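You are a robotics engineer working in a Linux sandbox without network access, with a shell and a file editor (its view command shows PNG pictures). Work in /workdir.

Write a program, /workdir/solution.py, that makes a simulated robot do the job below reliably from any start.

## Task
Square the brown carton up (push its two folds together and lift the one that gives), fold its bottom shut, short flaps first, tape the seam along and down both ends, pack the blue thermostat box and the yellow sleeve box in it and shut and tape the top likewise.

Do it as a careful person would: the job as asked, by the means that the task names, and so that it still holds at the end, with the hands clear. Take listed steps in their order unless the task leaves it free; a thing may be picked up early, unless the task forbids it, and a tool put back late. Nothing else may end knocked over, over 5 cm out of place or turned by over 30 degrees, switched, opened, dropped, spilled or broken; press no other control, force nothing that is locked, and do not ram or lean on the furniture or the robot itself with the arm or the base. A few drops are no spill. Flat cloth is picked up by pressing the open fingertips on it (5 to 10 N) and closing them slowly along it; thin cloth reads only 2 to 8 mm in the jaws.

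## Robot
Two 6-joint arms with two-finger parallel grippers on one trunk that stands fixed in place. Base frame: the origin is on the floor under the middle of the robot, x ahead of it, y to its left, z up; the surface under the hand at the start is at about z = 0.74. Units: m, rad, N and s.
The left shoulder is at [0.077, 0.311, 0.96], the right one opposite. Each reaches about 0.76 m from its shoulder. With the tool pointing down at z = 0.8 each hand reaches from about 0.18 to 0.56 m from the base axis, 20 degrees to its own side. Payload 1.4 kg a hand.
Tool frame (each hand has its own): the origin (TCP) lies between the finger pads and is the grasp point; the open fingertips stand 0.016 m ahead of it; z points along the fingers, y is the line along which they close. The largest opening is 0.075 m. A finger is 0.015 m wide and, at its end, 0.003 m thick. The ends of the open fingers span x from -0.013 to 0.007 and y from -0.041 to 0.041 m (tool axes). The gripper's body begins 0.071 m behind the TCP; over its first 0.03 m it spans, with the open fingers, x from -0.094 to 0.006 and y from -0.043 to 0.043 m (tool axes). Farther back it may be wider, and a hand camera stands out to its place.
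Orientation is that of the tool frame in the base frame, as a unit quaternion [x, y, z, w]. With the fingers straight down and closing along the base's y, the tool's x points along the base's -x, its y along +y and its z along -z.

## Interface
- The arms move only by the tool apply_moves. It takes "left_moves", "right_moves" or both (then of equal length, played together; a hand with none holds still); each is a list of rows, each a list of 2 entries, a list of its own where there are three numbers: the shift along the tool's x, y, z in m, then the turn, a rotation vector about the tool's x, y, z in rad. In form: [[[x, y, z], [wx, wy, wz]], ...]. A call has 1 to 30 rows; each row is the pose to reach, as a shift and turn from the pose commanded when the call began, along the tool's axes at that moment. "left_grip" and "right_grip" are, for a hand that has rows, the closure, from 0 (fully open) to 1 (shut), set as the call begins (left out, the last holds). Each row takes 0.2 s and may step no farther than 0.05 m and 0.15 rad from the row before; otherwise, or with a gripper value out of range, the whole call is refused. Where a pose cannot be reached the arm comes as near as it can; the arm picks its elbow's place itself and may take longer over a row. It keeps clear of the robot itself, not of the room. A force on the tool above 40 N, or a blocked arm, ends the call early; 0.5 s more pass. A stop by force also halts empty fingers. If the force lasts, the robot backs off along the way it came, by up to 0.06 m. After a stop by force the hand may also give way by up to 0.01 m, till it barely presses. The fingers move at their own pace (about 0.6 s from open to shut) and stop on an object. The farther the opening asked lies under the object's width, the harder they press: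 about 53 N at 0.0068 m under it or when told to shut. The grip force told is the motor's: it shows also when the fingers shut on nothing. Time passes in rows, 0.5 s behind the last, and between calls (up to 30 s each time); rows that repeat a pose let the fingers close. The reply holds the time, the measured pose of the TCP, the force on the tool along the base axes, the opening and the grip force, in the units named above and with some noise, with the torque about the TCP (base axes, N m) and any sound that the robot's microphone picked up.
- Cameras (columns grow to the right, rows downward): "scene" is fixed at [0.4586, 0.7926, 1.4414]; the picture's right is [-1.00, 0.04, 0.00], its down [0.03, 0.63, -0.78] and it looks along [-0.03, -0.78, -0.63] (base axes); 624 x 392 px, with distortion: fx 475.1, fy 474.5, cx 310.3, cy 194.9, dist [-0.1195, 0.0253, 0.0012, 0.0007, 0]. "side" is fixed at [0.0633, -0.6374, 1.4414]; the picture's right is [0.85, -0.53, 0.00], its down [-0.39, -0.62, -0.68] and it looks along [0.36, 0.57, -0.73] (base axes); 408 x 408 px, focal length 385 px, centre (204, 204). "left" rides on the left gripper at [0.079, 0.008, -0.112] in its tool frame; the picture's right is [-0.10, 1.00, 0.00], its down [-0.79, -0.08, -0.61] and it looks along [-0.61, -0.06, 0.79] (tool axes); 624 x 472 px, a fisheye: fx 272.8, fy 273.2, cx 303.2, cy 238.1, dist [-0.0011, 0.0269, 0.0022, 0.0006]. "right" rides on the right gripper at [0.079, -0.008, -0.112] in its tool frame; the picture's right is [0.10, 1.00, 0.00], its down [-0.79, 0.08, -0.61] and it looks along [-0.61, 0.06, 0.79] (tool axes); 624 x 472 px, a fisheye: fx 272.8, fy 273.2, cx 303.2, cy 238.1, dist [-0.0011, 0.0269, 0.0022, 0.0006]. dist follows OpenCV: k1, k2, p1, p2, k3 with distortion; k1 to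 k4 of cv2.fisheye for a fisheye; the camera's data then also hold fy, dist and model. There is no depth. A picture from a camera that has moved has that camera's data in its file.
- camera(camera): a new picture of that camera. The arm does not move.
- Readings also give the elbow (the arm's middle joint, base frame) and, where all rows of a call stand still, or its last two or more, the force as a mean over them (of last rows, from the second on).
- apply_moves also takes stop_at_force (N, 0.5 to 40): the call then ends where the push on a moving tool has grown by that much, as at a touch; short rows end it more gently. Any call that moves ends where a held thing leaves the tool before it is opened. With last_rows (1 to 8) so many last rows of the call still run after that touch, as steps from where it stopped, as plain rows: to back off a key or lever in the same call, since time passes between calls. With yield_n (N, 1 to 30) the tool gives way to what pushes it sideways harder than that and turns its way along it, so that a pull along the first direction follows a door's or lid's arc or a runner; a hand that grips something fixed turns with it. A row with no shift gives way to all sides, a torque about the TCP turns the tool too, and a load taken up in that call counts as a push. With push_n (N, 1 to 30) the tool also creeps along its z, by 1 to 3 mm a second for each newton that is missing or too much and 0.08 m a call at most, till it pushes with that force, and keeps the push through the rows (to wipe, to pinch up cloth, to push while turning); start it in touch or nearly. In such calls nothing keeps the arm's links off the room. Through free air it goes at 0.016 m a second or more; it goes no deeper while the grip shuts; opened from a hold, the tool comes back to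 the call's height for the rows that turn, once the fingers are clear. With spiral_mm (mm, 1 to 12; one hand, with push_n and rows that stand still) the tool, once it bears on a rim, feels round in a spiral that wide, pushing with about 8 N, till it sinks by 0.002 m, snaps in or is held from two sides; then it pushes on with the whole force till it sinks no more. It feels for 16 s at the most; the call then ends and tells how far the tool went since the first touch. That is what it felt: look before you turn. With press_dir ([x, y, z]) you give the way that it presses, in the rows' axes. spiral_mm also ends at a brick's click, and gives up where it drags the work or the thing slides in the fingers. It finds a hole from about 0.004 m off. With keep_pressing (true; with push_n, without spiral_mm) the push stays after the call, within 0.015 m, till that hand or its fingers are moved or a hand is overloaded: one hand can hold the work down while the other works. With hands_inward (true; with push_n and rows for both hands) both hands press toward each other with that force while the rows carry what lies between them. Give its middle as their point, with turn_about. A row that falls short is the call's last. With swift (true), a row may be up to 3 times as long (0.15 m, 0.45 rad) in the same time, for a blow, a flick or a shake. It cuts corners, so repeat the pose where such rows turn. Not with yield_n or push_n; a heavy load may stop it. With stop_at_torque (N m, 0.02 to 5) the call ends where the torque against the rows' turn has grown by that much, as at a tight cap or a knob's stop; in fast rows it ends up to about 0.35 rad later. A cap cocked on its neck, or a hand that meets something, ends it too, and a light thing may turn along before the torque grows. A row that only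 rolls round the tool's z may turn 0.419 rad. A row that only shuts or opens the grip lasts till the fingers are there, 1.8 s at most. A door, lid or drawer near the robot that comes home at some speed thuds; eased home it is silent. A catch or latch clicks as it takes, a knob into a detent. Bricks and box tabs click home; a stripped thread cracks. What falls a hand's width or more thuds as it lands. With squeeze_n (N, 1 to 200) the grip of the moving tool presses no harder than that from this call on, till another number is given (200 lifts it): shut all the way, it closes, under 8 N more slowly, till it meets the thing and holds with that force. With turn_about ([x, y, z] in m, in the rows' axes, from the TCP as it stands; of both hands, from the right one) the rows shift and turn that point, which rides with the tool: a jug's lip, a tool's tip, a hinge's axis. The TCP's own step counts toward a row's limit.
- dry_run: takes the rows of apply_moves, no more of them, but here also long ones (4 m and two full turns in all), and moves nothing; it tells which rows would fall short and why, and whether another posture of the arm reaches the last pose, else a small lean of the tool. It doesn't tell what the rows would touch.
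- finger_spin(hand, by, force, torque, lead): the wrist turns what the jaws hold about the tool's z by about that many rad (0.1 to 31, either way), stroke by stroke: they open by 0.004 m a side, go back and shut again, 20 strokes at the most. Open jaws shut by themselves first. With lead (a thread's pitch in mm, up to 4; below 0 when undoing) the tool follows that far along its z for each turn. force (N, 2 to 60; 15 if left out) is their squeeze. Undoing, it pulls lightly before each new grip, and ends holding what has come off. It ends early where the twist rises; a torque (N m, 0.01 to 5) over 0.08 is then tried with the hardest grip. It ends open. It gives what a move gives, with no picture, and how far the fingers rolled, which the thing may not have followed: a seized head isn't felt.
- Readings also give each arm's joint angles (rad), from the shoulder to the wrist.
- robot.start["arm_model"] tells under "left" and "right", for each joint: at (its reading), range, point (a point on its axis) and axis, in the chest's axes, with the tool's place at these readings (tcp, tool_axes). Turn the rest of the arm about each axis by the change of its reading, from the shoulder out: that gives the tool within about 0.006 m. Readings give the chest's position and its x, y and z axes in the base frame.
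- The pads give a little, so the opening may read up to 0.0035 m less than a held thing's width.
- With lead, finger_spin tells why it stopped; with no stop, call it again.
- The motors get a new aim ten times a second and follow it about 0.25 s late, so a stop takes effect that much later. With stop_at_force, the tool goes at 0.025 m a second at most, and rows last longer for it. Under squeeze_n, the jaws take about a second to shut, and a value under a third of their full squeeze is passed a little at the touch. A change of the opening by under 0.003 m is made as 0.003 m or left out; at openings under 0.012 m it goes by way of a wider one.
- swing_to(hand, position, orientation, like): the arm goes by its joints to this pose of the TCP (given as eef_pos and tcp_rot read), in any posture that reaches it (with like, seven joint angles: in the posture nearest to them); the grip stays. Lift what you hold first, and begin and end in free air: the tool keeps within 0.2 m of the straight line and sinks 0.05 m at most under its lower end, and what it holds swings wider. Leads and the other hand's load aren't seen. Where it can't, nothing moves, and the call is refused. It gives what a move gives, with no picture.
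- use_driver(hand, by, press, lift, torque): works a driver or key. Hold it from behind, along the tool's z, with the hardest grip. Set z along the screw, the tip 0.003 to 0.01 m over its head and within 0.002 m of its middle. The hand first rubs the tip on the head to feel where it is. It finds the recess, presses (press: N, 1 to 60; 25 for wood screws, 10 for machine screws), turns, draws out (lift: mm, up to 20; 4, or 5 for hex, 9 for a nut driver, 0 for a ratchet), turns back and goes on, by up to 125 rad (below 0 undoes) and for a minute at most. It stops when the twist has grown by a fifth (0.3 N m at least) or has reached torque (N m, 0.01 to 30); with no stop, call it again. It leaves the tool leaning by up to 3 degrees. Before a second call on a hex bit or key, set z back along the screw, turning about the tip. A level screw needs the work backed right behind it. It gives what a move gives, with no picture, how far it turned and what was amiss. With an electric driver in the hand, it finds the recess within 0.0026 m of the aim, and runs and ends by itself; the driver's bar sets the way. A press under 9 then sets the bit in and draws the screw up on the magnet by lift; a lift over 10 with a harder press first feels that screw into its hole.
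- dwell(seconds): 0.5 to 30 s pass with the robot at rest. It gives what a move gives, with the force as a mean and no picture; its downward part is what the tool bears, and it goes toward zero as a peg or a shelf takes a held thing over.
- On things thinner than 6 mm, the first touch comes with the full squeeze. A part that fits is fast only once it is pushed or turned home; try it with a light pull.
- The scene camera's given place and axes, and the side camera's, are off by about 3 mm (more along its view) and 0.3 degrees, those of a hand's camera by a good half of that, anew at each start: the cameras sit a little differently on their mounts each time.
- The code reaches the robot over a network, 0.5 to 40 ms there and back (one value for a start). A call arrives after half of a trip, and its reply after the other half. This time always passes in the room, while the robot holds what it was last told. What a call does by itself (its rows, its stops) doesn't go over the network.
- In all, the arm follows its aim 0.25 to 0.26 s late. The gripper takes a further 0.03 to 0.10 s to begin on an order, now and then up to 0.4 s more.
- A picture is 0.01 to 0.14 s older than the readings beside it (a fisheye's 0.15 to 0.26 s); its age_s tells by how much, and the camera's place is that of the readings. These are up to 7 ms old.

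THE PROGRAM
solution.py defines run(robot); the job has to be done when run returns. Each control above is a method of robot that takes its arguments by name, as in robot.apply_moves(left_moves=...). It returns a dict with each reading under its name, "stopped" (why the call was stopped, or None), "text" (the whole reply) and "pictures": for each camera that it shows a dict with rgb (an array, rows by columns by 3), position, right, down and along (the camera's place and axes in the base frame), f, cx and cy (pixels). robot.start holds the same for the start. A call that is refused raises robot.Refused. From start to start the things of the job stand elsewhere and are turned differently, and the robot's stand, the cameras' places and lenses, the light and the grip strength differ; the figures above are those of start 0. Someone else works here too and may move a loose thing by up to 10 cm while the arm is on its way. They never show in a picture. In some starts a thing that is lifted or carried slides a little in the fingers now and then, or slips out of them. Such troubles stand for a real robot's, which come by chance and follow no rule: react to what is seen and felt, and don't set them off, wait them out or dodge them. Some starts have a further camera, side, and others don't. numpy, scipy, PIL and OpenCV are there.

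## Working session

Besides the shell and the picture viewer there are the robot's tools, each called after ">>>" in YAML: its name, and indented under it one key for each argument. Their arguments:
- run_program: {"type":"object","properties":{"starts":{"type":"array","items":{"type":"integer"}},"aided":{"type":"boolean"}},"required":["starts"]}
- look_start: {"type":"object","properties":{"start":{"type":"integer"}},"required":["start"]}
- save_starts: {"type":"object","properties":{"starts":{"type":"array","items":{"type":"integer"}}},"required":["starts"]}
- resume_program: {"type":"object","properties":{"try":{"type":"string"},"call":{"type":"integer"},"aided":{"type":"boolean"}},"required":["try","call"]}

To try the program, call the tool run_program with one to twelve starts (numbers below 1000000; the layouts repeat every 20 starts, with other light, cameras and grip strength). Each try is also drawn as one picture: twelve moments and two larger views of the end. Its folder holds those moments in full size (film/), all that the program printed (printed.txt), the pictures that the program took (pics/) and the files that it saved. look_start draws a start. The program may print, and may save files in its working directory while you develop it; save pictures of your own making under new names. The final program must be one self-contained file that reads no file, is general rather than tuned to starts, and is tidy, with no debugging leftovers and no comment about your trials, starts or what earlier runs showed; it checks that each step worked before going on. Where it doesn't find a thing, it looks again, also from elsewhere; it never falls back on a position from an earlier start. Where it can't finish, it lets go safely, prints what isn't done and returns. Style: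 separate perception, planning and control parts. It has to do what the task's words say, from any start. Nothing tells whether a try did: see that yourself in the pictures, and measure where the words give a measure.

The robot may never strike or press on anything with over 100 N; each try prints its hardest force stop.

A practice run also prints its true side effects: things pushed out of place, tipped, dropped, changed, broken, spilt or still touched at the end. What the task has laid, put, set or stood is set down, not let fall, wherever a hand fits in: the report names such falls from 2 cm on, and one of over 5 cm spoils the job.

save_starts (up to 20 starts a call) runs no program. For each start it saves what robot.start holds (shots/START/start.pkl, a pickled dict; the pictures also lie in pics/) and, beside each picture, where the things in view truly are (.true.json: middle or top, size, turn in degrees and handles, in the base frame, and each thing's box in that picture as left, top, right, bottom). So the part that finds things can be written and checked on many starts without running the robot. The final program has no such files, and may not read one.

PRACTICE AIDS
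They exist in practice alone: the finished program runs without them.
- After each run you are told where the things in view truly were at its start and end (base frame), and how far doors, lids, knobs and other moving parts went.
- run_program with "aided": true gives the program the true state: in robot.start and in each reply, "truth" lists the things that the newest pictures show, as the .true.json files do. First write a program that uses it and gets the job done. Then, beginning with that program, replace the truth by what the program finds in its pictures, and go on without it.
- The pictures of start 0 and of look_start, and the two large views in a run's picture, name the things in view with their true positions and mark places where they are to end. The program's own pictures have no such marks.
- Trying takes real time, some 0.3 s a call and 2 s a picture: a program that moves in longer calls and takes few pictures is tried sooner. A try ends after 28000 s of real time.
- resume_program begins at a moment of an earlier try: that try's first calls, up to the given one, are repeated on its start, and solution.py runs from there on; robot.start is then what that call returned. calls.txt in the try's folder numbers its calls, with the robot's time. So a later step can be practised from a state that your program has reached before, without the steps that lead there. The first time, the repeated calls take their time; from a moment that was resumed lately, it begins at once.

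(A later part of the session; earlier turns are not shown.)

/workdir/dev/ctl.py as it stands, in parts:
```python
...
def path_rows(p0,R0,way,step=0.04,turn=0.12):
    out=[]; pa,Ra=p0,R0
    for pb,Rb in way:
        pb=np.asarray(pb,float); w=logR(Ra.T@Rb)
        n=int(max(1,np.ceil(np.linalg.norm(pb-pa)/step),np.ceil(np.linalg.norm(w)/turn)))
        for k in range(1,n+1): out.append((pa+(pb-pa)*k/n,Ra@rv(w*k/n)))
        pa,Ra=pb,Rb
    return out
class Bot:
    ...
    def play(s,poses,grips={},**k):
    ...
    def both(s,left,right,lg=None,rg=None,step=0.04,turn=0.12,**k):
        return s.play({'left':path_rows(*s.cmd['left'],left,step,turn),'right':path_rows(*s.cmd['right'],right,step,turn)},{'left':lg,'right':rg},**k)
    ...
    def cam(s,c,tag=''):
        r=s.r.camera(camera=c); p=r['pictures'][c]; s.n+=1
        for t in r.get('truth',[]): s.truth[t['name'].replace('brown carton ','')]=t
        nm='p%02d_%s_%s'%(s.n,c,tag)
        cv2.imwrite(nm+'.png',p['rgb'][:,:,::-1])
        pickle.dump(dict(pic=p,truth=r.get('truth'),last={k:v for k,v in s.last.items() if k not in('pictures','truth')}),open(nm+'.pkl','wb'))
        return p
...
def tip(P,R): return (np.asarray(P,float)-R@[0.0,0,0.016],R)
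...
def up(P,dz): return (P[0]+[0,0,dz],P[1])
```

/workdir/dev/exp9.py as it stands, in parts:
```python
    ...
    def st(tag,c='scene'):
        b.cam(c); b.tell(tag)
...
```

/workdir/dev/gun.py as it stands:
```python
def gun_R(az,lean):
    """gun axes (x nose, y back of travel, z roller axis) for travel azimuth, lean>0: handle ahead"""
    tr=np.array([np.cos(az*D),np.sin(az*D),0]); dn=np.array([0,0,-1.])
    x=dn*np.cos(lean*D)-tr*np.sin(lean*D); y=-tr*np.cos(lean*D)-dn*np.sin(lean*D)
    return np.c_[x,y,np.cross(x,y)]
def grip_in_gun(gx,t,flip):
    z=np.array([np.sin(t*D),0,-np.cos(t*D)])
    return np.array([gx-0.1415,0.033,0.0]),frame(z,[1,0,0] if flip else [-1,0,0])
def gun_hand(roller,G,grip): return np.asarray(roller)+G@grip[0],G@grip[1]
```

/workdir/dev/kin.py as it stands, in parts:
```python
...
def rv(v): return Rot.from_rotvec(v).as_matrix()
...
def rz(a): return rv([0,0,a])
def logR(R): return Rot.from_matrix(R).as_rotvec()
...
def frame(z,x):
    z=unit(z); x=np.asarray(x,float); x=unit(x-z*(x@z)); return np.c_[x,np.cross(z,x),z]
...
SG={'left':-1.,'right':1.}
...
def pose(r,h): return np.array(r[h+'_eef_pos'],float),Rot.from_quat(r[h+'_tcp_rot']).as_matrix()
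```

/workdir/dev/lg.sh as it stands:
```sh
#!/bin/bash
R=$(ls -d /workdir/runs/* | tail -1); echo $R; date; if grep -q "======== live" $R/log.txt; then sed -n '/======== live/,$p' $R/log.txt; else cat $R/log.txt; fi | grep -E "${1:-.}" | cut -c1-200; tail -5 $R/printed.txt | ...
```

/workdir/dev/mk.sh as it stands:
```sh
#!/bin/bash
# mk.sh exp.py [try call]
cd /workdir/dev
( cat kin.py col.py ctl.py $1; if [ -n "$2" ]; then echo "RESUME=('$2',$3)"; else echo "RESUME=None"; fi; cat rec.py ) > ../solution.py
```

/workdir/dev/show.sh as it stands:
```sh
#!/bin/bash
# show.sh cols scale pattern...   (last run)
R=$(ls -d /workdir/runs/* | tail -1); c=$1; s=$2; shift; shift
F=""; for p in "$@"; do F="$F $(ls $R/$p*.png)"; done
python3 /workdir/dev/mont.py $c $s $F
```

```bash
cd /workdir; cat dev/rec.py; cat dev/mont.py; ls runs/021_start19 runs/021_start19/film | head -80; cat shots/19/pics/000_scene.true.json | head -150
```

```text
import pickle as _pk, os as _os, zlib as _z
class _Rec:
    """practice only: records replies, replays them up to the resumed call"""
    def __init__(s,robot):
        s._r=robot; s.Refused=robot.Refused; s.k=0; _os.makedirs('rec',exist_ok=True)
        if RESUME:
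            s.start=s._load(0)[2]
        else:
            s.start=robot.start; s._save(0,('start',{},robot.start))
    def _save(s,k,x): open('rec/%04d.pkl'%k,'wb').write(_pk.dumps(x))
    def _load(s,k):
        f='/workdir/runs/%s/rec/%04d.pkl'%(RESUME[0],k)
        try: _os.link(f,'rec/%04d.pkl'%k)
        except OSError: open('rec/%04d.pkl'%k,'wb').write(open(f,'rb').read())
        return _pk.load(open(f,'rb'))
    def __getattr__(s,name):
        def call(**a):
            s.k+=1
            if RESUME and s.k<=RESUME[1]:
                n,a0,r=s._load(s.k)
                if n!=name: raise SystemExit('replay mismatch at %d: %s %s'%(s.k,n,name))
                for key in a:
                    if key.endswith('_moves') and (key not in a0 or np.abs(np.array(a[key][-1])-np.array(a0[key][-1])).max()>2e-3):
                        print('replay differs at',s.k,key)
                if s.k==RESUME[1]: log('======== live from call',s.k)
                if isinstance(r,str): raise s.Refused(r)
                return r
            try: r=getattr(s._r,name)(**a)
            except s.Refused as e:
                s._save(s.k,(name,a,str(e))); raise
            s._save(s.k,(name,a,r)); return r
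        return call
_run=run
def run(robot):
    global REC
    REC=_Rec(robot)
    try: _run(REC)
    except SystemExit as e: print('exit:',e)
import sys,cv2,numpy as np,glob,os
def mont(files,out,cols=3,scale=1.0):
    ims=[]
    for f in files:
        im=cv2.imread(f); im=cv2.resize(im,None,fx=scale,fy=scale,interpolation=cv2.INTER_CUBIC if scale>1 else cv2.INTER_AREA)
        cv2.putText(im,os.path.basename(f)[:-4],(5,18),0,0.55,(0,255,255),2); ims.append(im)
    h=max(i.shape[0] for i in ims);w=max(i.shape[1] for i in ims)
    ims=[cv2.copyMakeBorder(i,0,h-i.shape[0],0,w-i.shape[1],0) for i in ims]
    cols=min(cols,len(ims))
    while len(ims)%cols: ims.append(np.zeros_like(ims[0]))
    cv2.imwrite(out,np.vstack([np.hstack(ims[r:r+cols]) for r in range(0,len(ims),cols)]))
if __name__=='__main__':
    mont(sys.argv[3:],'/workdir/v/a.png',int(sys.argv[1]),float(sys.argv[2]))
runs/021_start19:
calls.txt
film
film.png
log.txt
p01_scene_.pkl
p01_scene_.png
p02_left_.pkl
p02_left_.png
p03_right_.pkl
p03_right_.png
p04_scene_.pkl
p04_scene_.png
p05_scene_.pkl
p05_scene_.png
p06_scene_.pkl
p06_scene_.png
p07_scene_.pkl
p07_scene_.png
p08_scene_.pkl
p08_scene_.png
p09_left_.pkl
p09_left_.png
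p10_right_.pkl
p10_right_.png
p11_scene_.pkl
p11_scene_.png
p12_scene_.pkl
p12_scene_.png
p13_scene_.pkl
p13_scene_.png
p14_scene_.pkl
p14_scene_.png
p15_right_.pkl
p15_right_.png
p16_scene_.pkl
p16_scene_.png
p17_side_.pkl
p17_side_.png
p18_left_.pkl
p18_left_.png
p19_side_.pkl
p19_side_.png
p20_left_.pkl
p20_left_.png
p21_side_.pkl
p21_side_.png
p22_side_.pkl
p22_side_.png
p23_side_.pkl
p23_side_.png
p24_side_.pkl
p24_side_.png
p25_side_.pkl
p25_side_.png
p26_left_.pkl
p26_left_.png
p27_right_.pkl
p27_right_.png
p28_side_.pkl
p28_side_.png
p29_side_.pkl
p29_side_.png
p30_side_.pkl
p30_side_.png
p31_right_.pkl
p31_right_.png
p32_side_.pkl
p32_side_.png
p33_right_.pkl
p33_right_.png
p34_side_.pkl
p34_side_.png
p35_side_.pkl
p35_side_.png
p36_side_.pkl
p36_side_.png
p37_right_.pkl
p37_right_.png
pics
{"time_s": 0.0, "things": [{"name": "brown carton", "centre": [0.4, -0.152, 0.742], "size": [0.21, 0.101, 0.004], "yaw": -87.0, "tilt": 0, "foot_top_z": [0.74, 0.743]}, {"name": "blue thermostat box", "centre": [0.406, 0.105, 0.76], "size": [0.135, 0.054, 0.04], "yaw": -89.0, "tilt": 0, "foot_top_z": [0.74, 0.78], "box": [210, 148, 254, 190]}, {"name": "brown carton inside", "top": [0.356, -0.154, 0.818], "size": [0.198, 0.138], "yaw": -87.0}, {"name": "yellow sleeve box", "centre": [0.52, 0.207, 0.76], "size": [0.135, 0.054, 0.04], "yaw": -124.0, "tilt": 0, "foot_top_z": [0.74, 0.78], "box": [236, 133, 244, 154]}, {"name": "brown carton left bottom flap", "centre": [0.314, -0.127, 0.748], "handles": [[0.286, -0.152, 0.749]], "moves": "turns", "axis": [0.05, -1.0, 0.03], "pivot": [0.352, -0.125, 0.748], "now": 0.0, "shut_open": [90.0, 0.0], "box": [218, 213, 280, 265]}, {"name": "brown carton front bottom flap", "centre": [0.312, -0.157, 0.742], "handles": [[0.28, -0.124, 0.742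]], "moves": "turns", "axis": [-0.05, 1.0, 0.0], "pivot": [0.35, -0.155, 0.742], "now": 0.0, "shut_open": [90.0, 0.0], "box": [217, 229, 280, 286]}, {"name": "brown carton left wall", "centre": [0.399, -0.122, 0.748], "moves": "turns", "axis": [-1.0, -0.05, 0.0], "pivot": [0.403, -0.197, 0.749], "now": 2.0, "shut_open": [90.0, 0.0], "box": [243, 194, 313, 246]}, {"name": "brown carton back bottom flap", "centre": [0.32, -0.306, 0.751], "handles": [[0.292, -0.342, 0.751]], "moves": "turns", "axis": [0.05, -1.0, 0.0], "pivot": [0.358, -0.304, 0.751], "now": 0.0, "shut_open": [90.0, 0.0], "box": [253, 248, 347, 335]}, {"name": "brown carton left top flap", "centre": [0.484, -0.118, 0.748], "handles": [[0.513, -0.116, 0.748]], "moves": "turns", "axis": [-0.05, 1.0, -0.03], "pivot": [0.445, -0.12, 0.748], "now": 0.0, "shut_open": [90.0, 0.0], "box": [275, 182, 336, 226]}, {"name": "brown carton back wall", "centre": [0.408, -0.302, 0.751], "moves": "turns", "axis": [-1.0, -0.05, 0.0], "pivot": [0.414, -0.407, 0.749], "now": 178.0, "shut_open": [90.0, 0.0], "box": [280, 225, 383, 312]}, {"name": "brown carton front top flap", "centre": [0.489, -0.147, 0.742], "handles": [[0.519, -0.146, 0.742]], "moves": "turns", "axis": [0.05, -1.0, 0.0], "pivot": [0.451, -0.149, 0.742], "now": 0.0, "shut_open": [90.0, 0.0], "box": [301, 184, 337, 226]}, {"name": "brown carton right bottom flap", "centre": [0.325, -0.336, 0.744], "handles": [[0.294, -0.314, 0.744]], "moves": "turns", "axis": [-0.05, 1.0, -0.03], "pivot": [0.363, -0.334, 0.744], "now": -0.0, "shut_open": [90.0, 0.0], "box": [319, 311, 347, 334]}, {"name": "brown carton right wall", "centre": [0.41, -0.332, 0.744], "moves": "turns", "axis": [-1.0, -0.05, 0.0], "pivot": [0.406, -0.257, 0.743], "now": 2.0, "shut_open": [90.0, 0.0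], "box": [350, 285, 381, 311]}, {"name": "brown carton back top flap", "centre": [0.497, -0.297, 0.751], "handles": [[0.527, -0.296, 0.751]], "moves": "turns", "axis": [-0.05, 1.0, 0.0], "pivot": [0.459, -0.299, 0.751], "now": 0.0, "shut_open": [90.0, 0.0], "box": [316, 210, 406, 281]}]}
```

View /workdir/start0/pics/000_scene.png

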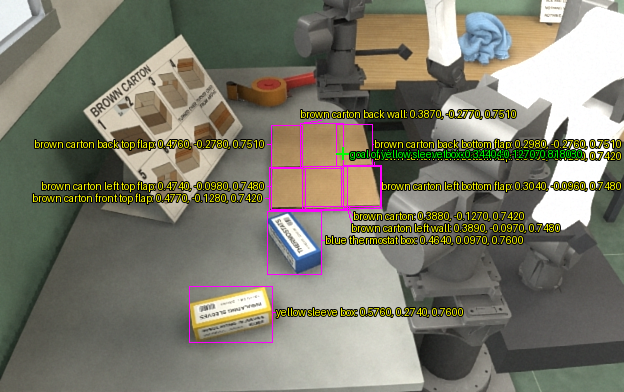

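```bash
cd /workdir/dev; ./show.sh 2 1.0 p36 p37; cat ../runs/021_start19/calls.txt | tail -5; tail -12 ../runs/021_start19/log.txt
```

```text
79 120.3 s camera
80 122.0 s apply_moves
81 124.1 s apply_moves
82 124.1 s camera
83 124.2 s camera
 r [75] t=110.6 p [ 0.3679 -0.2653  0.9777] err [ 0.3  2.9 -4.6] [-0.3 -0.3 -0.3] F [-5.0, -1.0, -2.1] w 0.0746
 l [76] t=113.3 p [ 0.3516 -0.0617  0.9099] err [ 6.6 -6.7  3.6] [-1.  -0.6  0.5] F [1.5, -1.3, 4.7] w 0.0749
 r [76] t=113.3 p [ 0.3739 -0.2637  0.9064] err [ 6.3  4.5 -0.9] [ 0.8 -1.7  0.1] F [0.3, -1.2, 3.9] w 0.0746
# [77] in carton [0.292, -0.165, 0.866] -85.0 90 | bbf=-7 btf=2 bw=92 fbf=-1 ftf=1 lbf=104 ltf=-1 lw=88 rbf=126 rtf=1 rw=88
 l [78] t=120.3 p [ 0.3483 -0.0529  0.9087] err [3.3 2.1 2.4] [ 1.3 -0.1  0.2] F [2.5, -3.0, 5.7] w 0.0051
 r [78] t=120.3 p [ 0.3699 -0.2682  0.9045] err [ 2.3  0.  -2.8] [-0.9 -0.7 -0.5] F [3.9, -0.1, 2.2] w 0.0077
# [79] pinch carton [0.291, -0.175, 0.866] -85.0 90 | bbf=-7 btf=1 bw=89 fbf=-1 ftf=1 lbf=172 ltf=-1 lw=91 rbf=172 rtf=1 rw=91
 l [80] t=122.0 p [ 0.348  -0.056   0.9077] err [ 3.  -1.   1.4] [0.6 0.2 0.2] F [1.1, -0.7, 2.7] w 0.0749
 r [80] t=122.0 p [ 0.3684 -0.267   0.9044] err [ 0.8  1.2 -2.9] [-0.5 -0.3 -0.2] F [3.3, -0.5, 1.2] w 0.0749
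 l [81] t=124.1 p [ 0.349  -0.0556  0.981 ] err [ 4.  -0.6 -0.3] [0.4 0.1 0.2] F [-3.9, 6.1, -2.8] w 0.0749
 r [81] t=124.1 p [ 0.3669 -0.2669  0.9763] err [-0.7  1.3 -6. ] [-0.4  0.  -0.1] F [-1.0, -0.9, -2.5] w 0.0749
# [82] out carton [0.291, -0.176, 0.866] -84.0 90 | bbf=-6 btf=1 bw=93 fbf=-1 ftf=1 lbf=99 ltf=-1 lw=87 rbf=100 rtf=1 rw=87
```

View /workdir/v/a.png

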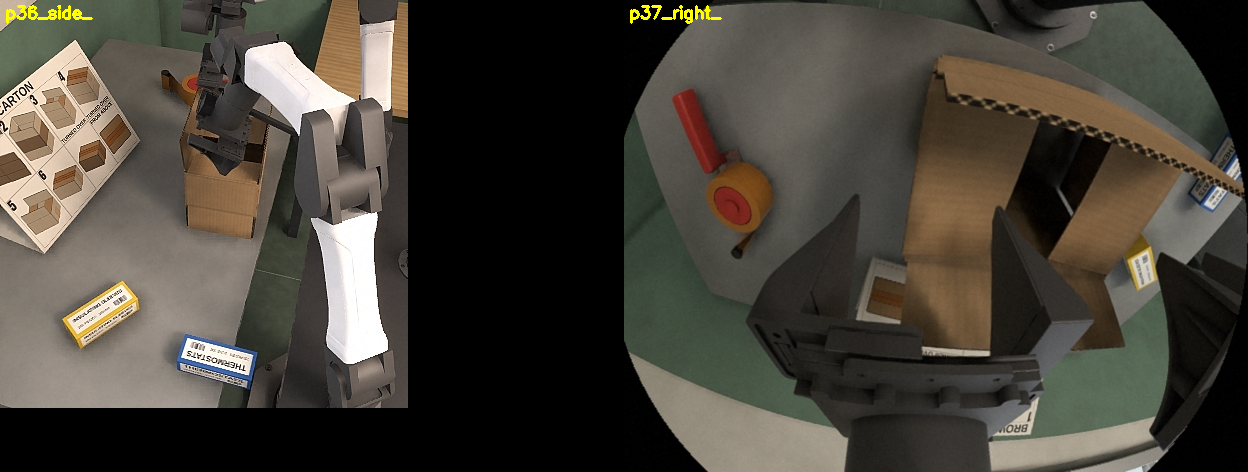

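View /workdir/runs/021_start19/film.png

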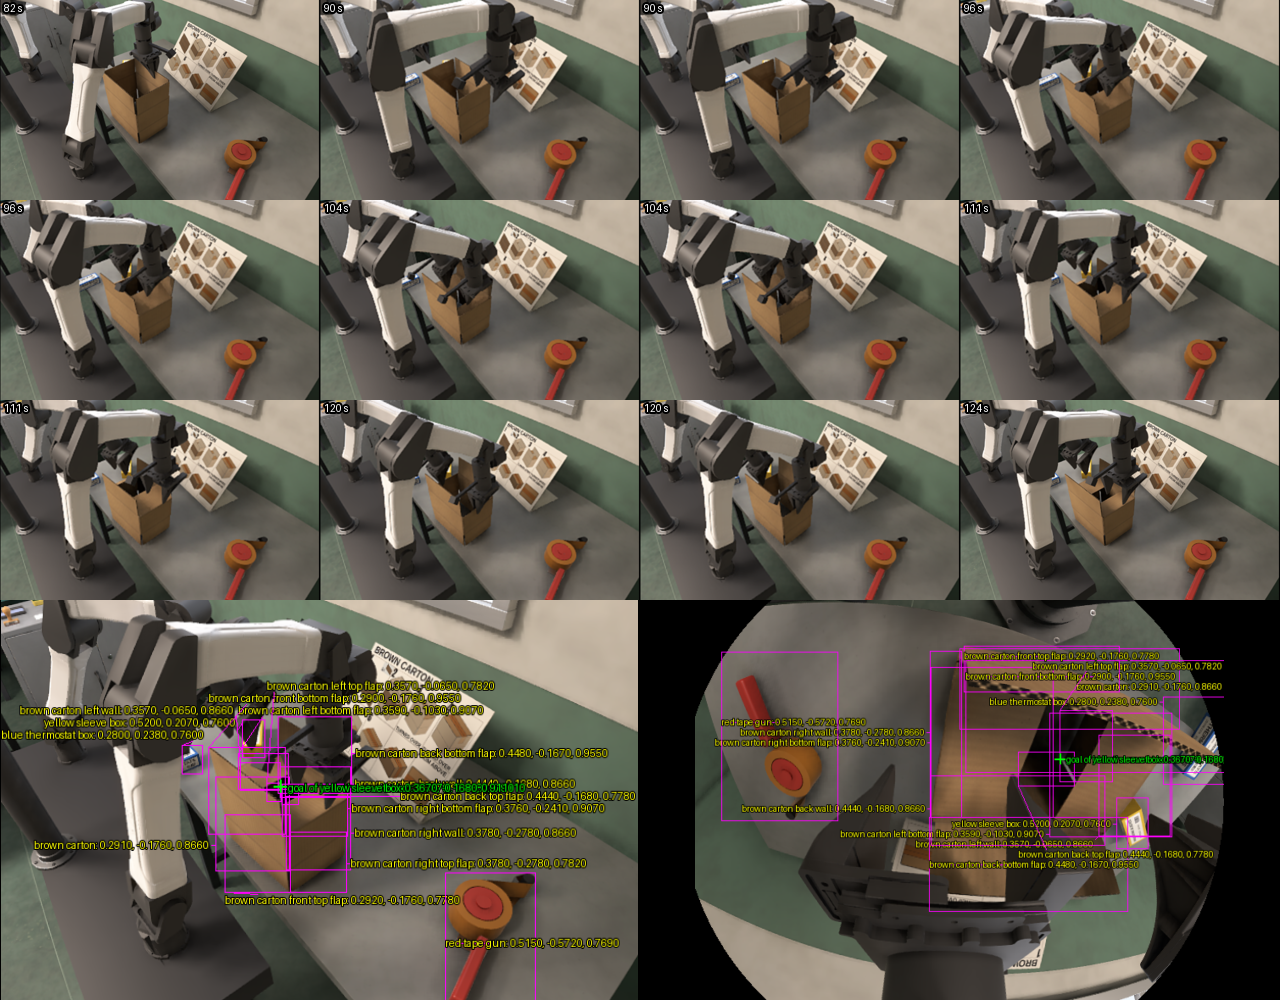

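```bash
cd /workdir/dev; sed -i 's/cat kin.py col.py ctl.py \$1/cat kin.py col.py ctl.py gun.py $1/' mk.sh
cp exp9.py exp10.py; cat >> exp10.py <<'EOF'
    # live from 83: long flaps
    Cc=np.array([0.3675,-0.172,0.9165]); Y=rz(6*D); Wc=lambda x,y,z: Cc+Y@[x,y,z]
    RR={'left':Y@frame([0.45,-0.75,-1],[-1,-0.3,0]),'right':Y@frame([0.05,0.6,-1],[-1,0,0])}
    def lf(h,a,r=0.058,lag=0.008):
        s=SG[h]; u=0.076-(r*np.sin(a*D)+(lag-0.008)*np.cos(a*D))
        return tip(Wc(s*u,-s*0.004,r*np.cos(a*D)+0.005*np.sin(a*D)),RR[h])
    b.both([up(b.cmd['left'],0.02),(b.cmd['left'][0]+[-0.03,0.04,0.04],RR['left'])],[(b.cmd['right'][0]+[0,-0.04,0.02],b.cmd['right'][1]),(b.cmd['right'][0]+[0.03,-0.04,0.04],RR['right'])],1,1,squeeze_n=200)
    b.both([up(lf('left',-25),0.045),lf('left',-25)],[up(lf('right',-25),0.045),lf('right',-25)],step=0.02); st('pre','side')
    def arc(a0,a1,r=0.058):
        A=np.linspace(a0,a1,int(abs(a1-a0)/6)+1)[1:]; b.play({h:[lf(h,a,r) for a in A] for h in SG}); st(a1,'side')
    arc(-25,30); arc(30,60); arc(60,90,0.05); b.cam('left'); b.cam('right'); arc(90,105,0.05); arc(105,120,0.05); arc(120,10,0.05); b.cam('left')
EOF
./mk.sh exp10.py 021_start19 83; python3 mock.py 19 | tail -n +3
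```

```text
[ 0.351  -0.056   0.9165] [ 0.37   -0.268   0.9165]
======== live from call 83
LOW MARGIN right -0.16382500614760898 [ 0.3916 -0.3082  1.0183] [-0.199   0.4601  1.1559  1.5956  1.1393 -0.306 ]
LOW MARGIN right -1.0 [ 0.4064 -0.2914  1.0227] [-0.1854  0.5705  1.0082  1.686   1.0416 -0.3116]
```

```bash
cd /workdir/dev; python3 - <<'EOF'
s=open('exp10.py').read()
s=s.replace("RR={'left':Y@frame([0.45,-0.75,-1],[-1,-0.3,0]),'right':Y@frame([0.05,0.6,-1],[-1,0,0])}","RR={'left':Y@frame([0.75,-0.8,-1],[-1,-0.6,0]),'right':Y@frame([0.45,0.65,-1],[-1,0,0])}")
open('exp10.py','w').write(s)
EOF
./mk.sh exp10.py 021_start19 83; python3 mock.py 19 | tail -n +3
```

```text
[ 0.351  -0.056   0.9165] [ 0.37   -0.268   0.9165]
======== live from call 83
```

>>> resume_program:
  try: "021_start19"
  call: 83
  aided: true

```text
start 19: the program ran to its end; ended at 141 s after 18 calls; force stops 0; side effects: none; picture: runs/022_start19/film.png
truly, at the start (base frame, m): brown carton middle [0.4, -0.152, 0.742], turned -87.0 degrees; blue thermostat box middle [0.406, 0.105, 0.76], turned -89.0 degrees; brown carton inside top [0.356, -0.154, 0.818], turned -87.0 degrees; yellow sleeve box middle [0.52, 0.207, 0.76], turned -124.0 degrees; brown carton left bottom flap middle [0.314, -0.127, 0.748], turned to 0.0 degrees (shut 90.0, open 0.0); brown carton front bottom flap middle [0.312, -0.157, 0.742], turned to 0.0 degrees (shut 90.0, open 0.0); brown carton left wall middle [0.399, -0.122, 0.748], turned to 2.0 degrees (shut 90.0, open 0.0); brown carton back bottom flap middle [0.32, -0.306, 0.751], turned to 0.0 degrees (shut 90.0, open 0.0); brown carton left top flap middle [0.484, -0.118, 0.748], turned to 0.0 degrees (shut 90.0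, open 0.0); brown carton back wall middle [0.408, -0.302, 0.751], turned to 178.0 degrees (shut 90.0, open 0.0); brown carton front top flap middle [0.489, -0.147, 0.742], turned to 0.0 degrees (shut 90.0, open 0.0); brown carton right bottom flap middle [0.325, -0.336, 0.744], turned to -0.0 degrees (shut 90.0, open 0.0); brown carton right wall middle [0.41, -0.332, 0.744], turned to 2.0 degrees (shut 90.0, open 0.0); brown carton back top flap middle [0.497, -0.297, 0.751], turned to 0.0 degrees (shut 90.0, open 0.0)
truly, at the end (base frame, m): brown carton middle [0.235, -0.154, 0.862], turned -97.0 degrees; blue thermostat box middle [0.28, 0.238, 0.76], turned 1.0 degrees; brown carton inside top [0.31, -0.163, 0.909], turned -97.0 degrees; yellow sleeve box middle [0.52, 0.207, 0.76], turned -124.0 degrees; brown carton front bottom flap middle [0.257, -0.157, 0.942], turned to 40.5 degrees (shut 90.0, open 0.0); brown carton back bottom flap middle [0.377, -0.178, 0.955], turned to 9.3 degrees (shut 90.0, open 0.0); brown carton right bottom flap middle [0.302, -0.235, 0.908], turned to 94.3 degrees (shut 90.0, open 0.0); brown carton back wall middle [0.386, -0.179, 0.867], turned to 92.6 degrees (shut 90.0, open 0.0); brown carton left bottom flap middle [0.316, -0.098, 0.91], turned to 92.6 degrees (shut 90.0, open 0.0); brown carton right wall middle [0.298, -0.272, 0.864], turned to 87.4 degrees (shut 90.0, open 0.0); brown carton left wall middle [0.324, -0.06, 0.865], turned to 87.4 degrees (shut 90.0, open 0.0); brown carton back top flap middle [0.39, -0.179, 0.778], turned to -1.4 degrees (shut 90.0, open 0.0); brown carton front top flap middle [0.239, -0.154, 0.773], turned to 1.3 degrees (shut 90.0, open 0.0); brown carton right top flap middle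 [0.3, -0.272, 0.779], turned to 0.1 degrees (shut 90.0, open 0.0); brown carton left top flap middle [0.327, -0.06, 0.78], turned to 0.4 degrees (shut 90.0, open 0.0); leaflet middle [0.773, -0.123, 0.873], turned -98.0 degrees
truly, parts that move: brown carton left bottom flap turns from 90 (shut) to 0 (open) degrees: 0 at the start, 0 to 172 on the way, 92.6 at the end; brown carton front bottom flap turns from 90 (shut) to 0 (open) degrees: 0 at the start, -1.5 to 78 on the way, 40.5 at the end; brown carton left wall turns from 90 (shut) to 0 (open) degrees: 2 at the start, 2 to 91.1 on the way, 87.4 at the end; brown carton back bottom flap turns from 90 (shut) to 0 (open) degrees: 0 at the start, -7 to 26 on the way, 9.3 at the end; brown carton left top flap turns from 90 (shut) to 0 (open) degrees: 0 at the start, -1.1 to 0.4 on the way, 0.4 at the end; brown carton back wall turns from 90 (shut) to 0 (open) degrees: 178 at the start, 88.9 to 178 on the way, 92.6 at the end; brown carton front top flap turns from 90 (shut) to 0 (open) degrees: 0 at the start, 0 to 5.8 on the way, 1.3 at the end; brown carton right bottom flap turns from 90 (shut) to 0 (open) degrees: -0 at the start, -0 to 172 on the way, 94.3 at the end
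```

```bash
cd /workdir/dev; ./lg.sh; ls ../runs/022*/ | grep png | tail -12
```

```text
/workdir/runs/022_start19
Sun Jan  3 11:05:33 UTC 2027
======== live from call 83
 l [84] t=127.0 p [ 0.316  -0.0162  1.0195] err [ 1.  -1.2 -1.8] [1.  0.4 0.3] F [2.9, -4.1, 2.0] w 0.0
 r [84] t=127.0 p [ 0.3962 -0.3082  1.0194] err [-1.4  0.  -2.9] [-0.8  0.8 -0.3] F [-3.8, 2.0, -1.4] w 0.0
 l [85] t=129.9 p [ 0.2607 -0.1725  0.979 ] err [ 2.5 -1.7  1.3] [0.9 0.3 0.2] F [0.4, 0.0, 3.2] w 0.0
 r [85] t=129.9 p [ 0.4627 -0.1725  0.9752] err [-0.4  1.7 -4.3] [-0.4  0.2  0.2] F [4.7, -0.8, 1.0] w 0.0
# [86] pre carton [0.286, -0.175, 0.866] -86.0 90 | bbf=-2 btf=1 bw=93 fbf=-1 ftf=1 lbf=97 ltf=-1 lw=87 rbf=98 rtf=1 rw=87
 l [87] t=132.2 p [ 0.2988 -0.1689  0.9763] err [-12.6  -3.7  -3.7] [ 0.8  3.1 -2.6] F [-7.2, 2.8, 1.1] w 0.0
 r [87] t=132.2 p [ 0.4308 -0.1795  0.9804] err [20.9  0.3 -1.4] [-0.7 -4.7 -0.4] F [10.4, 0.4, 1.5] w 0.0
# [88] 30 carton [0.291, -0.161, 0.867] -95.0 90 | bbf=19 btf=1 bw=93 fbf=14 ftf=0 lbf=95 ltf=-1 lw=87 rbf=96 rtf=1 rw=87
 l [89] t=133.8 p [ 0.3191 -0.172   0.9627] err [-13.4  -9.    2.1] [-0.8  2.9 -3.2] F [-8.5, 1.3, 3.8] w 0.0
 r [89] t=133.8 p [ 0.4241 -0.1808  0.9714] err [35.3  1.2  9. ] [ 0.3 -9.3 -0.4] F [10.4, -0.5, 5.9] w 0.0
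# [90] 60 carton [0.288, -0.163, 0.866] -94.0 90 | bbf=25 btf=-2 bw=93 fbf=41 ftf=2 lbf=95 ltf=-1 lw=87 rbf=96 rtf=1 rw=87
 l [91] t=135.3 p [ 0.3295 -0.1741  0.9403] err [ -2.8 -11.1   8. ] [-1.9  0.9 -1.6] F [-5.1, 0.2, 5.9] w 0.0
 r [91] t=135.3 p [ 0.4277 -0.1776  0.9512] err [38.7  4.4 17.1] [  1.7 -10.4  -0. ] F [5.0, -4.0, 13.6] w 0.0
# [92] 90 carton [0.284, -0.162, 0.866] -94.0 90 | bbf=26 btf=-4 bw=93 fbf=70 ftf=6 lbf=93 ltf=-1 lw=87 rbf=94 rtf=1 rw=87
 l [95] t=136.4 p [ 0.3345 -0.1733  0.9292] err [  3.9 -10.1  10. ] [-2.  -0.4 -0.2] F [-0.8, 0.3, 4.5] w 0.0
 r [95] t=136.4 p [ 0.4018 -0.1781  0.9232] err [11.1  3.7  2.3] [ 1.  -2.6 -0.1] F [-0.9, -0.7, 3.5] w 0.0
# [96] 105 carton [0.238, -0.156, 0.862] -97.0 88 | bbf=10 btf=-2 bw=93 fbf=71 ftf=1 lbf=93 ltf=-1 lw=87 rbf=94 rtf=1 rw=87
 l [97] t=137.3 p [ 0.3333 -0.1734  0.9199] err [ 7.7 -9.7 13.3] [-2.6 -1.1  0.8] F [2.2, -3.1, 4.8] w 0.0
 r [97] t=137.3 p [ 0.3974 -0.1799  0.9077] err [ 1.7  1.4 -0.7] [ 0.4 -0.2 -0.1] F [-2.3, 0.5, 3.6] w 0.0
# [98] 120 carton [0.235, -0.154, 0.862] -97.0 88 | bbf=12 btf=-1 bw=93 fbf=78 ftf=1 lbf=93 ltf=0 lw=87 rbf=94 rtf=0 rw=87
 l [99] t=141.4 p [ 0.2951 -0.1706  0.9765] err [ 3.9 -3.3 -0.9] [ 0.6  0.3 -0.1] F [3.5, -4.3, -0.2] w 0.0
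 r [99] t=141.4 p [ 0.4302 -0.1759  0.9757] err [ 0.1  1.7 -3.5] [-0.1 -0.2  0.4] F [-4.7, -0.4, -1.8] w 0.0
# [100] 10 carton [0.235, -0.154, 0.862] -97.0 88 | bbf=9 btf=-1 bw=93 fbf=40 ftf=1 lbf=93 ltf=0 lw=87 rbf=94 rtf=0 rw=87
p36_side_.png
p37_right_.png
p38_side_.png
p39_side_.png
p40_side_.png
p41_side_.png
p42_left_.png
p43_right_.png
p44_side_.png
p45_side_.png
p46_side_.png
p47_left_.png
```

```bash
cd /workdir/dev; ./show.sh 2 1.0 p42 p43
```

```text
(no output)
```

View /workdir/v/a.png

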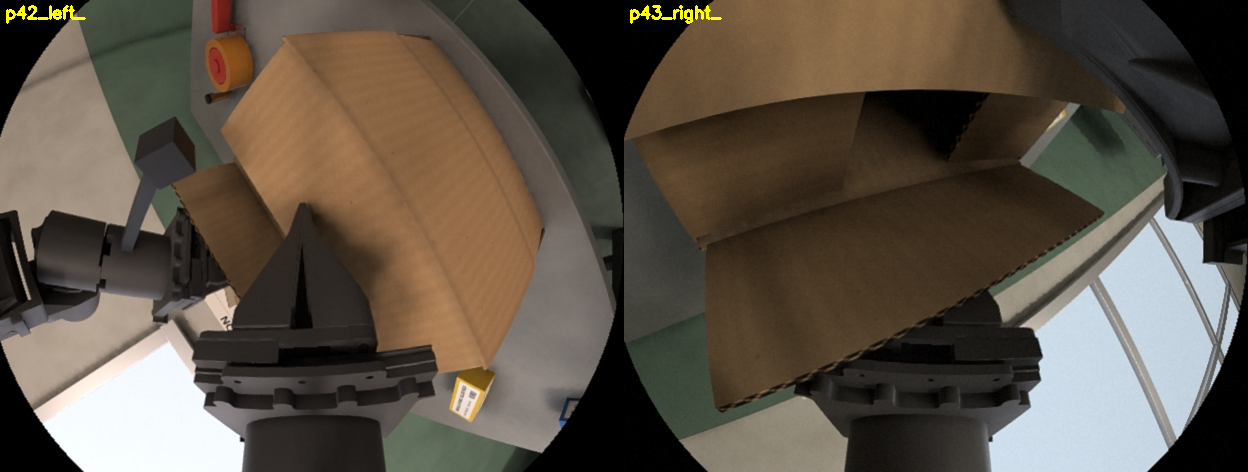

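```bash
cd /workdir/dev; ls ../runs/022_start19/film; python3 - <<'EOF'
import cv2,glob,numpy as np
fs=sorted(glob.glob('/workdir/runs/022_start19/film/*.png'))
ims=[cv2.imread(f) for f in fs]; print(ims[0].shape)
h,w=ims[0].shape[:2]
cr=[cv2.resize(i[int(h*.1):int(h*.8),int(w*.25):int(w*.7)],None,fx=1.5,fy=1.5,interpolation=cv2.INTER_CUBIC) for i in ims[2:8]]
cv2.imwrite('/workdir/v/a.png',np.vstack([np.hstack(cr[:3]),np.hstack(cr[3:])]))
EOF
```

```text
00_109s.png
01_109s.png
02_120s.png
03_120s.png
04_127s.png
05_127s.png
06_134s.png
07_134s.png
08_141s.png
09_141s.png
10_141s.png
11_141s.png
(400, 640, 3)
```

View /workdir/v/a.png

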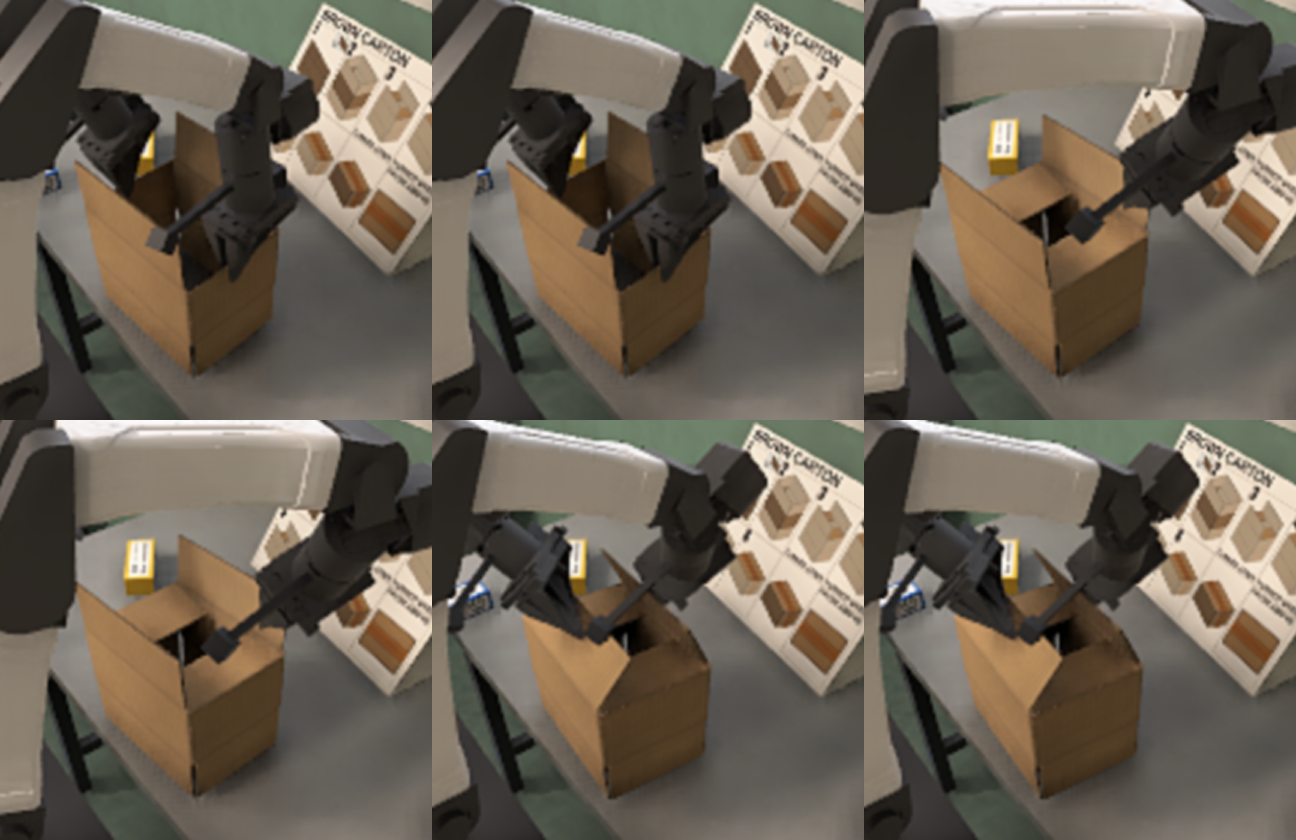

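```bash
cd /workdir/dev; cat >> ctl.py <<'EOF'
def track(b,goal,off,gain=0.8,lim=0.05,**k):
    """one closed-loop step: goal {hand:(p,R)}, off {hand:[dp,dw]} is updated"""
    ps={}
    for h,(p,R) in goal.items():
        o=off.setdefault(h,[np.zeros(3),np.zeros(3)])
        ps[h]=path_rows(*b.cmd[h],[(p+o[0],rv(o[1])@R)],0.01,0.06)
    r=b.play(ps,**k)
    for h,(p,R) in goal.items():
        pm,Rm=pose(r,h); o=off[h]; o[0]+=gain*(p-pm); o[1]+=0.5*gain*logR(R@Rm.T)
        o[0]*=min(1,lim/(np.linalg.norm(o[0])+1e-9))
    return r
EOF
python3 - <<'EOF'
s=open('exp10.py').read()
i=s.index("    def arc(a0,a1,r=0.058):")
s=s[:i]+'''    off={}
    for a in (0,10,20,30,40,50,60,70,80,90,90):
        track(b,{h:lf(h,a,0.062 if a<70 else 0.055,0) for h in SG},off); st(a,'side')
        if a in (30,60): b.cam('right')
    b.cam('left'); b.cam('right')
    b.play({h:[lf(h,a) for a in range(90,10,-10)] for h in SG}); st('off','side')
'''
open('exp10.py','w').write(s)
EOF
./mk.sh exp10.py 022_start19 86; python3 mock.py 19 | tail -n +3
```

```text
[ 0.351  -0.056   0.9165] [ 0.37   -0.268   0.9165]
======== live from call 86
```

>>> resume_program:
  try: "022_start19"
  call: 86
  aided: true

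```text
start 19: the program ran to its end; ended at 143 s after 28 calls; force stops 0; side effects: none; picture: runs/023_start19/film.png
truly, at the start (base frame, m): brown carton middle [0.4, -0.152, 0.742], turned -87.0 degrees; blue thermostat box middle [0.406, 0.105, 0.76], turned -89.0 degrees; brown carton inside top [0.356, -0.154, 0.818], turned -87.0 degrees; yellow sleeve box middle [0.52, 0.207, 0.76], turned -124.0 degrees; brown carton left bottom flap middle [0.314, -0.127, 0.748], turned to 0.0 degrees (shut 90.0, open 0.0); brown carton front bottom flap middle [0.312, -0.157, 0.742], turned to 0.0 degrees (shut 90.0, open 0.0); brown carton left wall middle [0.399, -0.122, 0.748], turned to 2.0 degrees (shut 90.0, open 0.0); brown carton back bottom flap middle [0.32, -0.306, 0.751], turned to 0.0 degrees (shut 90.0, open 0.0); brown carton left top flap middle [0.484, -0.118, 0.748], turned to 0.0 degrees (shut 90.0, open 0.0); brown carton back wall middle [0.408, -0.302, 0.751], turned to 178.0 degrees (shut 90.0, open 0.0); brown carton front top flap middle [0.489, -0.147, 0.742], turned to 0.0 degrees (shut 90.0, open 0.0); brown carton right bottom flap middle [0.325, -0.336, 0.744], turned to -0.0 degrees (shut 90.0, open 0.0); brown carton right wall middle [0.41, -0.332, 0.744], turned to 2.0 degrees (shut 90.0, open 0.0); brown carton back top flap middle [0.497, -0.297, 0.751], turned to 0.0 degrees (shut 90.0, open 0.0)
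truly, at the end (base frame, m): brown carton middle [0.228, -0.132, 0.861], turned -105.0 degrees; blue thermostat box middle [0.28, 0.238, 0.76], turned 1.0 degrees; brown carton inside top [0.3, -0.153, 0.909], turned -105.0 degrees; yellow sleeve box middle [0.52, 0.207, 0.76], turned -124.0 degrees; brown carton back bottom flap middle [0.36, -0.176, 0.954], turned to 16.9 degrees (shut 90.0, open 0.0); brown carton front bottom flap middle [0.237, -0.136, 0.948], turned to 20.2 degrees (shut 90.0, open 0.0); brown carton right bottom flap middle [0.282, -0.223, 0.907], turned to 95.5 degrees (shut 90.0, open 0.0); brown carton back wall middle [0.374, -0.179, 0.867], turned to 92.6 degrees (shut 90.0, open 0.0); brown carton left bottom flap middle [0.316, -0.089, 0.908], turned to 95.4 degrees (shut 90.0, open 0.0); brown carton right wall middle [0.273, -0.259, 0.863], turned to 87.4 degrees (shut 90.0, open 0.0); brown carton left wall middle [0.329, -0.053, 0.865], turned to 87.4 degrees (shut 90.0, open 0.0); brown carton back top flap middle [0.378, -0.179, 0.779], turned to -0.1 degrees (shut 90.0, open 0.0); brown carton right top flap middle [0.276, -0.258, 0.778], turned to 0.7 degrees (shut 90.0, open 0.0); brown carton front top flap middle [0.231, -0.132, 0.772], turned to -1.3 degrees (shut 90.0, open 0.0); brown carton left top flap middle [0.333, -0.052, 0.781], turned to -0.6 degrees (shut 90.0, open 0.0); leaflet middle [0.773, -0.123, 0.873], turned -98.0 degrees
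truly, parts that move: brown carton left bottom flap turns from 90 (shut) to 0 (open) degrees: 0 at the start, 0 to 99 on the way, 95.4 at the end; brown carton front bottom flap turns from 90 (shut) to 0 (open) degrees: 0 at the start, -1.4 to 47.1 on the way, 20.2 at the end; brown carton left wall turns from 90 (shut) to 0 (open) degrees: 2 at the start, 2 to 87.4 on the way, 87.4 at the end; brown carton back bottom flap turns from 90 (shut) to 0 (open) degrees: 0 at the start, -5.6 to 37.9 on the way, 16.9 at the end; brown carton left top flap turns from 90 (shut) to 0 (open) degrees: 0 at the start, -1.1 to 0 on the way, -0.6 at the end; brown carton back wall turns from 90 (shut) to 0 (open) degrees: 178 at the start, 92.6 to 178 on the way, 92.6 at the end; brown carton front top flap turns from 90 (shut) to 0 (open) degrees: 0 at the start, -1.3 to 3.2 on the way, -1.3 at the end; brown carton right bottom flap turns from 90 (shut) to 0 (open) degrees: -0 at the start, -0 to 99.9 on the way, 95.5 at the end
```

```bash
cd /workdir/dev; ./lg.sh; ls ../runs/023*/ | grep png | tail -16
```

```text
/workdir/runs/023_start19
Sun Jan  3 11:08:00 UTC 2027
======== live from call 86
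# [86] pre carton [0.286, -0.175, 0.866] -86.0 90 | bbf=-2 btf=1 bw=93 fbf=-1 ftf=1 lbf=97 ltf=-1 lw=87 rbf=98 rtf=1 rw=87
 l [87] t=131.6 p [ 0.2759 -0.1734  0.9906] err [ 1.3 -4.3  1.3] [0.3 0.5 0.2] F [-3.8, 4.1, -1.1] w 0.0
 r [87] t=131.6 p [ 0.4498 -0.1736  0.986 ] err [ 3.1  2.3 -5.1] [-0.4 -0.4  0.2] F [6.0, 0.2, 0.9] w 0.0
# [88] 0 carton [0.28, -0.175, 0.866] -87.0 90 | bbf=-1 btf=1 bw=93 fbf=2 ftf=1 lbf=97 ltf=-1 lw=87 rbf=98 rtf=1 rw=87
 l [89] t=132.5 p [ 0.2818 -0.1682  0.9862] err [-2.6 -3.7 -2. ] [ 1.   1.7 -0.8] F [-1.7, -2.6, 0.6] w 0.0
 r [89] t=132.5 p [ 0.4401 -0.1776  0.9896] err [ 6.7  1.3 -5.4] [-0.7 -1.4  0.1] F [7.6, 0.2, 1.0] w 0.0
# [90] 10 carton [0.283, -0.162, 0.866] -94.0 90 | bbf=5 btf=1 bw=93 fbf=6 ftf=1 lbf=97 ltf=-1 lw=87 rbf=97 rtf=1 rw=87
 l [91] t=133.4 p [ 0.2912 -0.1673  0.9844] err [-6.8 -4.2 -4.2] [ 0.7  2.1 -1.7] F [-5.3, 4.3, 0.4] w 0.0
 r [91] t=133.4 p [ 0.4307 -0.1787  0.9906] err [11.4  0.9 -3.6] [-0.9 -2.8  0.1] F [10.3, 0.0, 1.8] w 0.0
# [92] 20 carton [0.288, -0.164, 0.866] -94.0 89 | bbf=14 btf=1 bw=93 fbf=10 ftf=0 lbf=97 ltf=-1 lw=87 rbf=97 rtf=1 rw=87
 l [93] t=134.4 p [ 0.3013 -0.1689  0.9839] err [-11.   -7.3  -3.2] [ 0.1  3.1 -2.7] F [-6.4, 2.5, 2.4] w 0.0
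 r [93] t=134.4 p [ 0.4252 -0.1805  0.9876] err [20.7 -0.3 -1.5] [-1.1 -5.2 -0.2] F [9.2, 0.7, 1.1] w 0.0
# [94] 30 carton [0.287, -0.167, 0.866] -94.0 90 | bbf=18 btf=1 bw=93 fbf=18 ftf=1 lbf=97 ltf=-1 lw=87 rbf=97 rtf=1 rw=87
 l [96] t=135.4 p [ 0.312  -0.1659  0.9787] err [-14.1  -7.8  -2.6] [-0.1  3.2 -3.3] F [-6.7, -1.4, 2.6] w 0.0
 r [96] t=135.4 p [ 0.4149 -0.1804  0.9835] err [28.4 -0.2  1.7] [-1.  -7.4 -0.3] F [11.3, -0.9, 2.7] w 0.0
# [97] 40 carton [0.279, -0.163, 0.866] -95.0 90 | bbf=21 btf=-1 bw=93 fbf=34 ftf=2 lbf=97 ltf=-1 lw=87 rbf=97 rtf=1 rw=87
 l [98] t=136.3 p [ 0.3261 -0.1656  0.9724] err [-11.8  -9.4  -1.3] [-0.5  3.  -3. ] F [-5.6, 3.2, 2.2] w 0.0
 r [98] t=136.3 p [ 0.4019 -0.18    0.976 ] err [31.7  1.   4.3] [-0.3 -8.5 -0.2] F [9.2, 0.8, 4.6] w 0.0
# [99] 50 carton [0.277, -0.162, 0.866] -95.0 90 | bbf=38 btf=-2 bw=93 fbf=47 ftf=3 lbf=97 ltf=-1 lw=87 rbf=97 rtf=1 rw=87
 l [100] t=137.3 p [ 0.3439 -0.1609  0.9679] err [-0.2 -6.9  3.7] [-0.5  0.8 -0.3] F [-2.7, 0.3, 4.7] w 0.0
 r [100] t=137.3 p [ 0.3733 -0.1816  0.9602] err [14.6  1.1 -0.6] [ 0.2 -3.9 -0.3] F [-1.7, -0.7, 0.4] w 0.0
# [101] 60 carton [0.228, -0.157, 0.862] -93.0 88 | bbf=21 btf=-1 bw=93 fbf=20 ftf=-1 lbf=96 ltf=-1 lw=87 rbf=96 rtf=1 rw=87
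 l [103] t=138.2 p [ 0.3362 -0.1571  0.9478] err [ 2.4 -1.3 -0.3] [0.6 0.6 0.4] F [0.9, -0.4, 3.0] w 0.0
 r [103] t=138.2 p [ 0.3723 -0.1829  0.9488] err [ 0.1  0.  -3.5] [-0.3  0.2  0. ] F [-5.1, 0.3, -2.0] w 0.0
# [104] 70 carton [0.221, -0.135, 0.861] -103.0 88 | bbf=17 btf=-1 bw=93 fbf=20 ftf=-1 lbf=95 ltf=-1 lw=87 rbf=96 rtf=1 rw=87
 l [105] t=139.2 p [ 0.3366 -0.1611  0.9414] err [ 2.9 -0.9 -0.1] [0.6 0.3 0.5] F [0.2, -0.4, 2.0] w 0.0
 r [105] t=139.2 p [ 0.3819 -0.1814  0.9431] err [-0.7  1.1 -3.2] [-0.3  0.3  0. ] F [1.8, -1.2, 1.3] w 0.0
# [106] 80 carton [0.221, -0.135, 0.861] -103.0 88 | bbf=17 btf=-1 bw=93 fbf=20 ftf=-1 lbf=95 ltf=-1 lw=87 rbf=96 rtf=1 rw=87
 l [107] t=139.9 p [ 0.3376 -0.1631  0.9337] err [ 3.  -1.8  1.4] [ 0.4 -0.   0.5] F [0.2, -0.6, 2.5] w 0.0
 r [107] t=139.9 p [ 0.3838 -0.1815  0.9331] err [-0.1  1.9 -4. ] [-0.3  0.3  0. ] F [3.5, -1.1, 1.4] w 0.0
# [108] 90 carton [0.224, -0.135, 0.862] -103.0 88 | bbf=17 btf=-0 bw=93 fbf=20 ftf=-1 lbf=95 ltf=-1 lw=87 rbf=96 rtf=1 rw=87
 l [109] t=140.7 p [ 0.3384 -0.1625  0.9325] err [ 4.1 -1.7  1.3] [ 0.5 -0.2  0.5] F [-2.2, 2.0, 1.6] w 0.0
 r [109] t=140.7 p [ 0.3826 -0.1821  0.9326] err [-1.5  2.1 -5.3] [-0.2  0.6 -0.1] F [-1.3, 0.0, -1.0] w 0.0
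# [110] 90 carton [0.225, -0.135, 0.863] -104.0 89 | bbf=17 btf=-0 bw=93 fbf=20 ftf=-1 lbf=95 ltf=-1 lw=87 rbf=96 rtf=1 rw=87
 l [113] t=142.9 p [ 0.3072 -0.1689  0.9812] err [ 4.9 -2.7 -2.3] [ 0.5  0.3 -0.1] F [1.6, -2.2, -1.2] w 0.0
 r [113] t=142.9 p [ 0.4187 -0.1775  0.9809] err [-0.3  1.3 -4.4] [-0.2 -0.4  0.3] F [-4.7, -0.3, -1.6] w 0.0
# [114] off carton [0.228, -0.132, 0.861] -105.0 88 | bbf=17 btf=-0 bw=93 fbf=20 ftf=-1 lbf=95 ltf=-1 lw=87 rbf=96 rtf=1 rw=87
p39_side_.png
p40_side_.png
p41_side_.png
p42_side_.png
p43_right_.png
p44_side_.png
p45_side_.png
p46_side_.png
p47_right_.png
p48_side_.png
p49_side_.png
p50_side_.png
p51_side_.png
p52_left_.png
p53_right_.png
p54_side_.png
```

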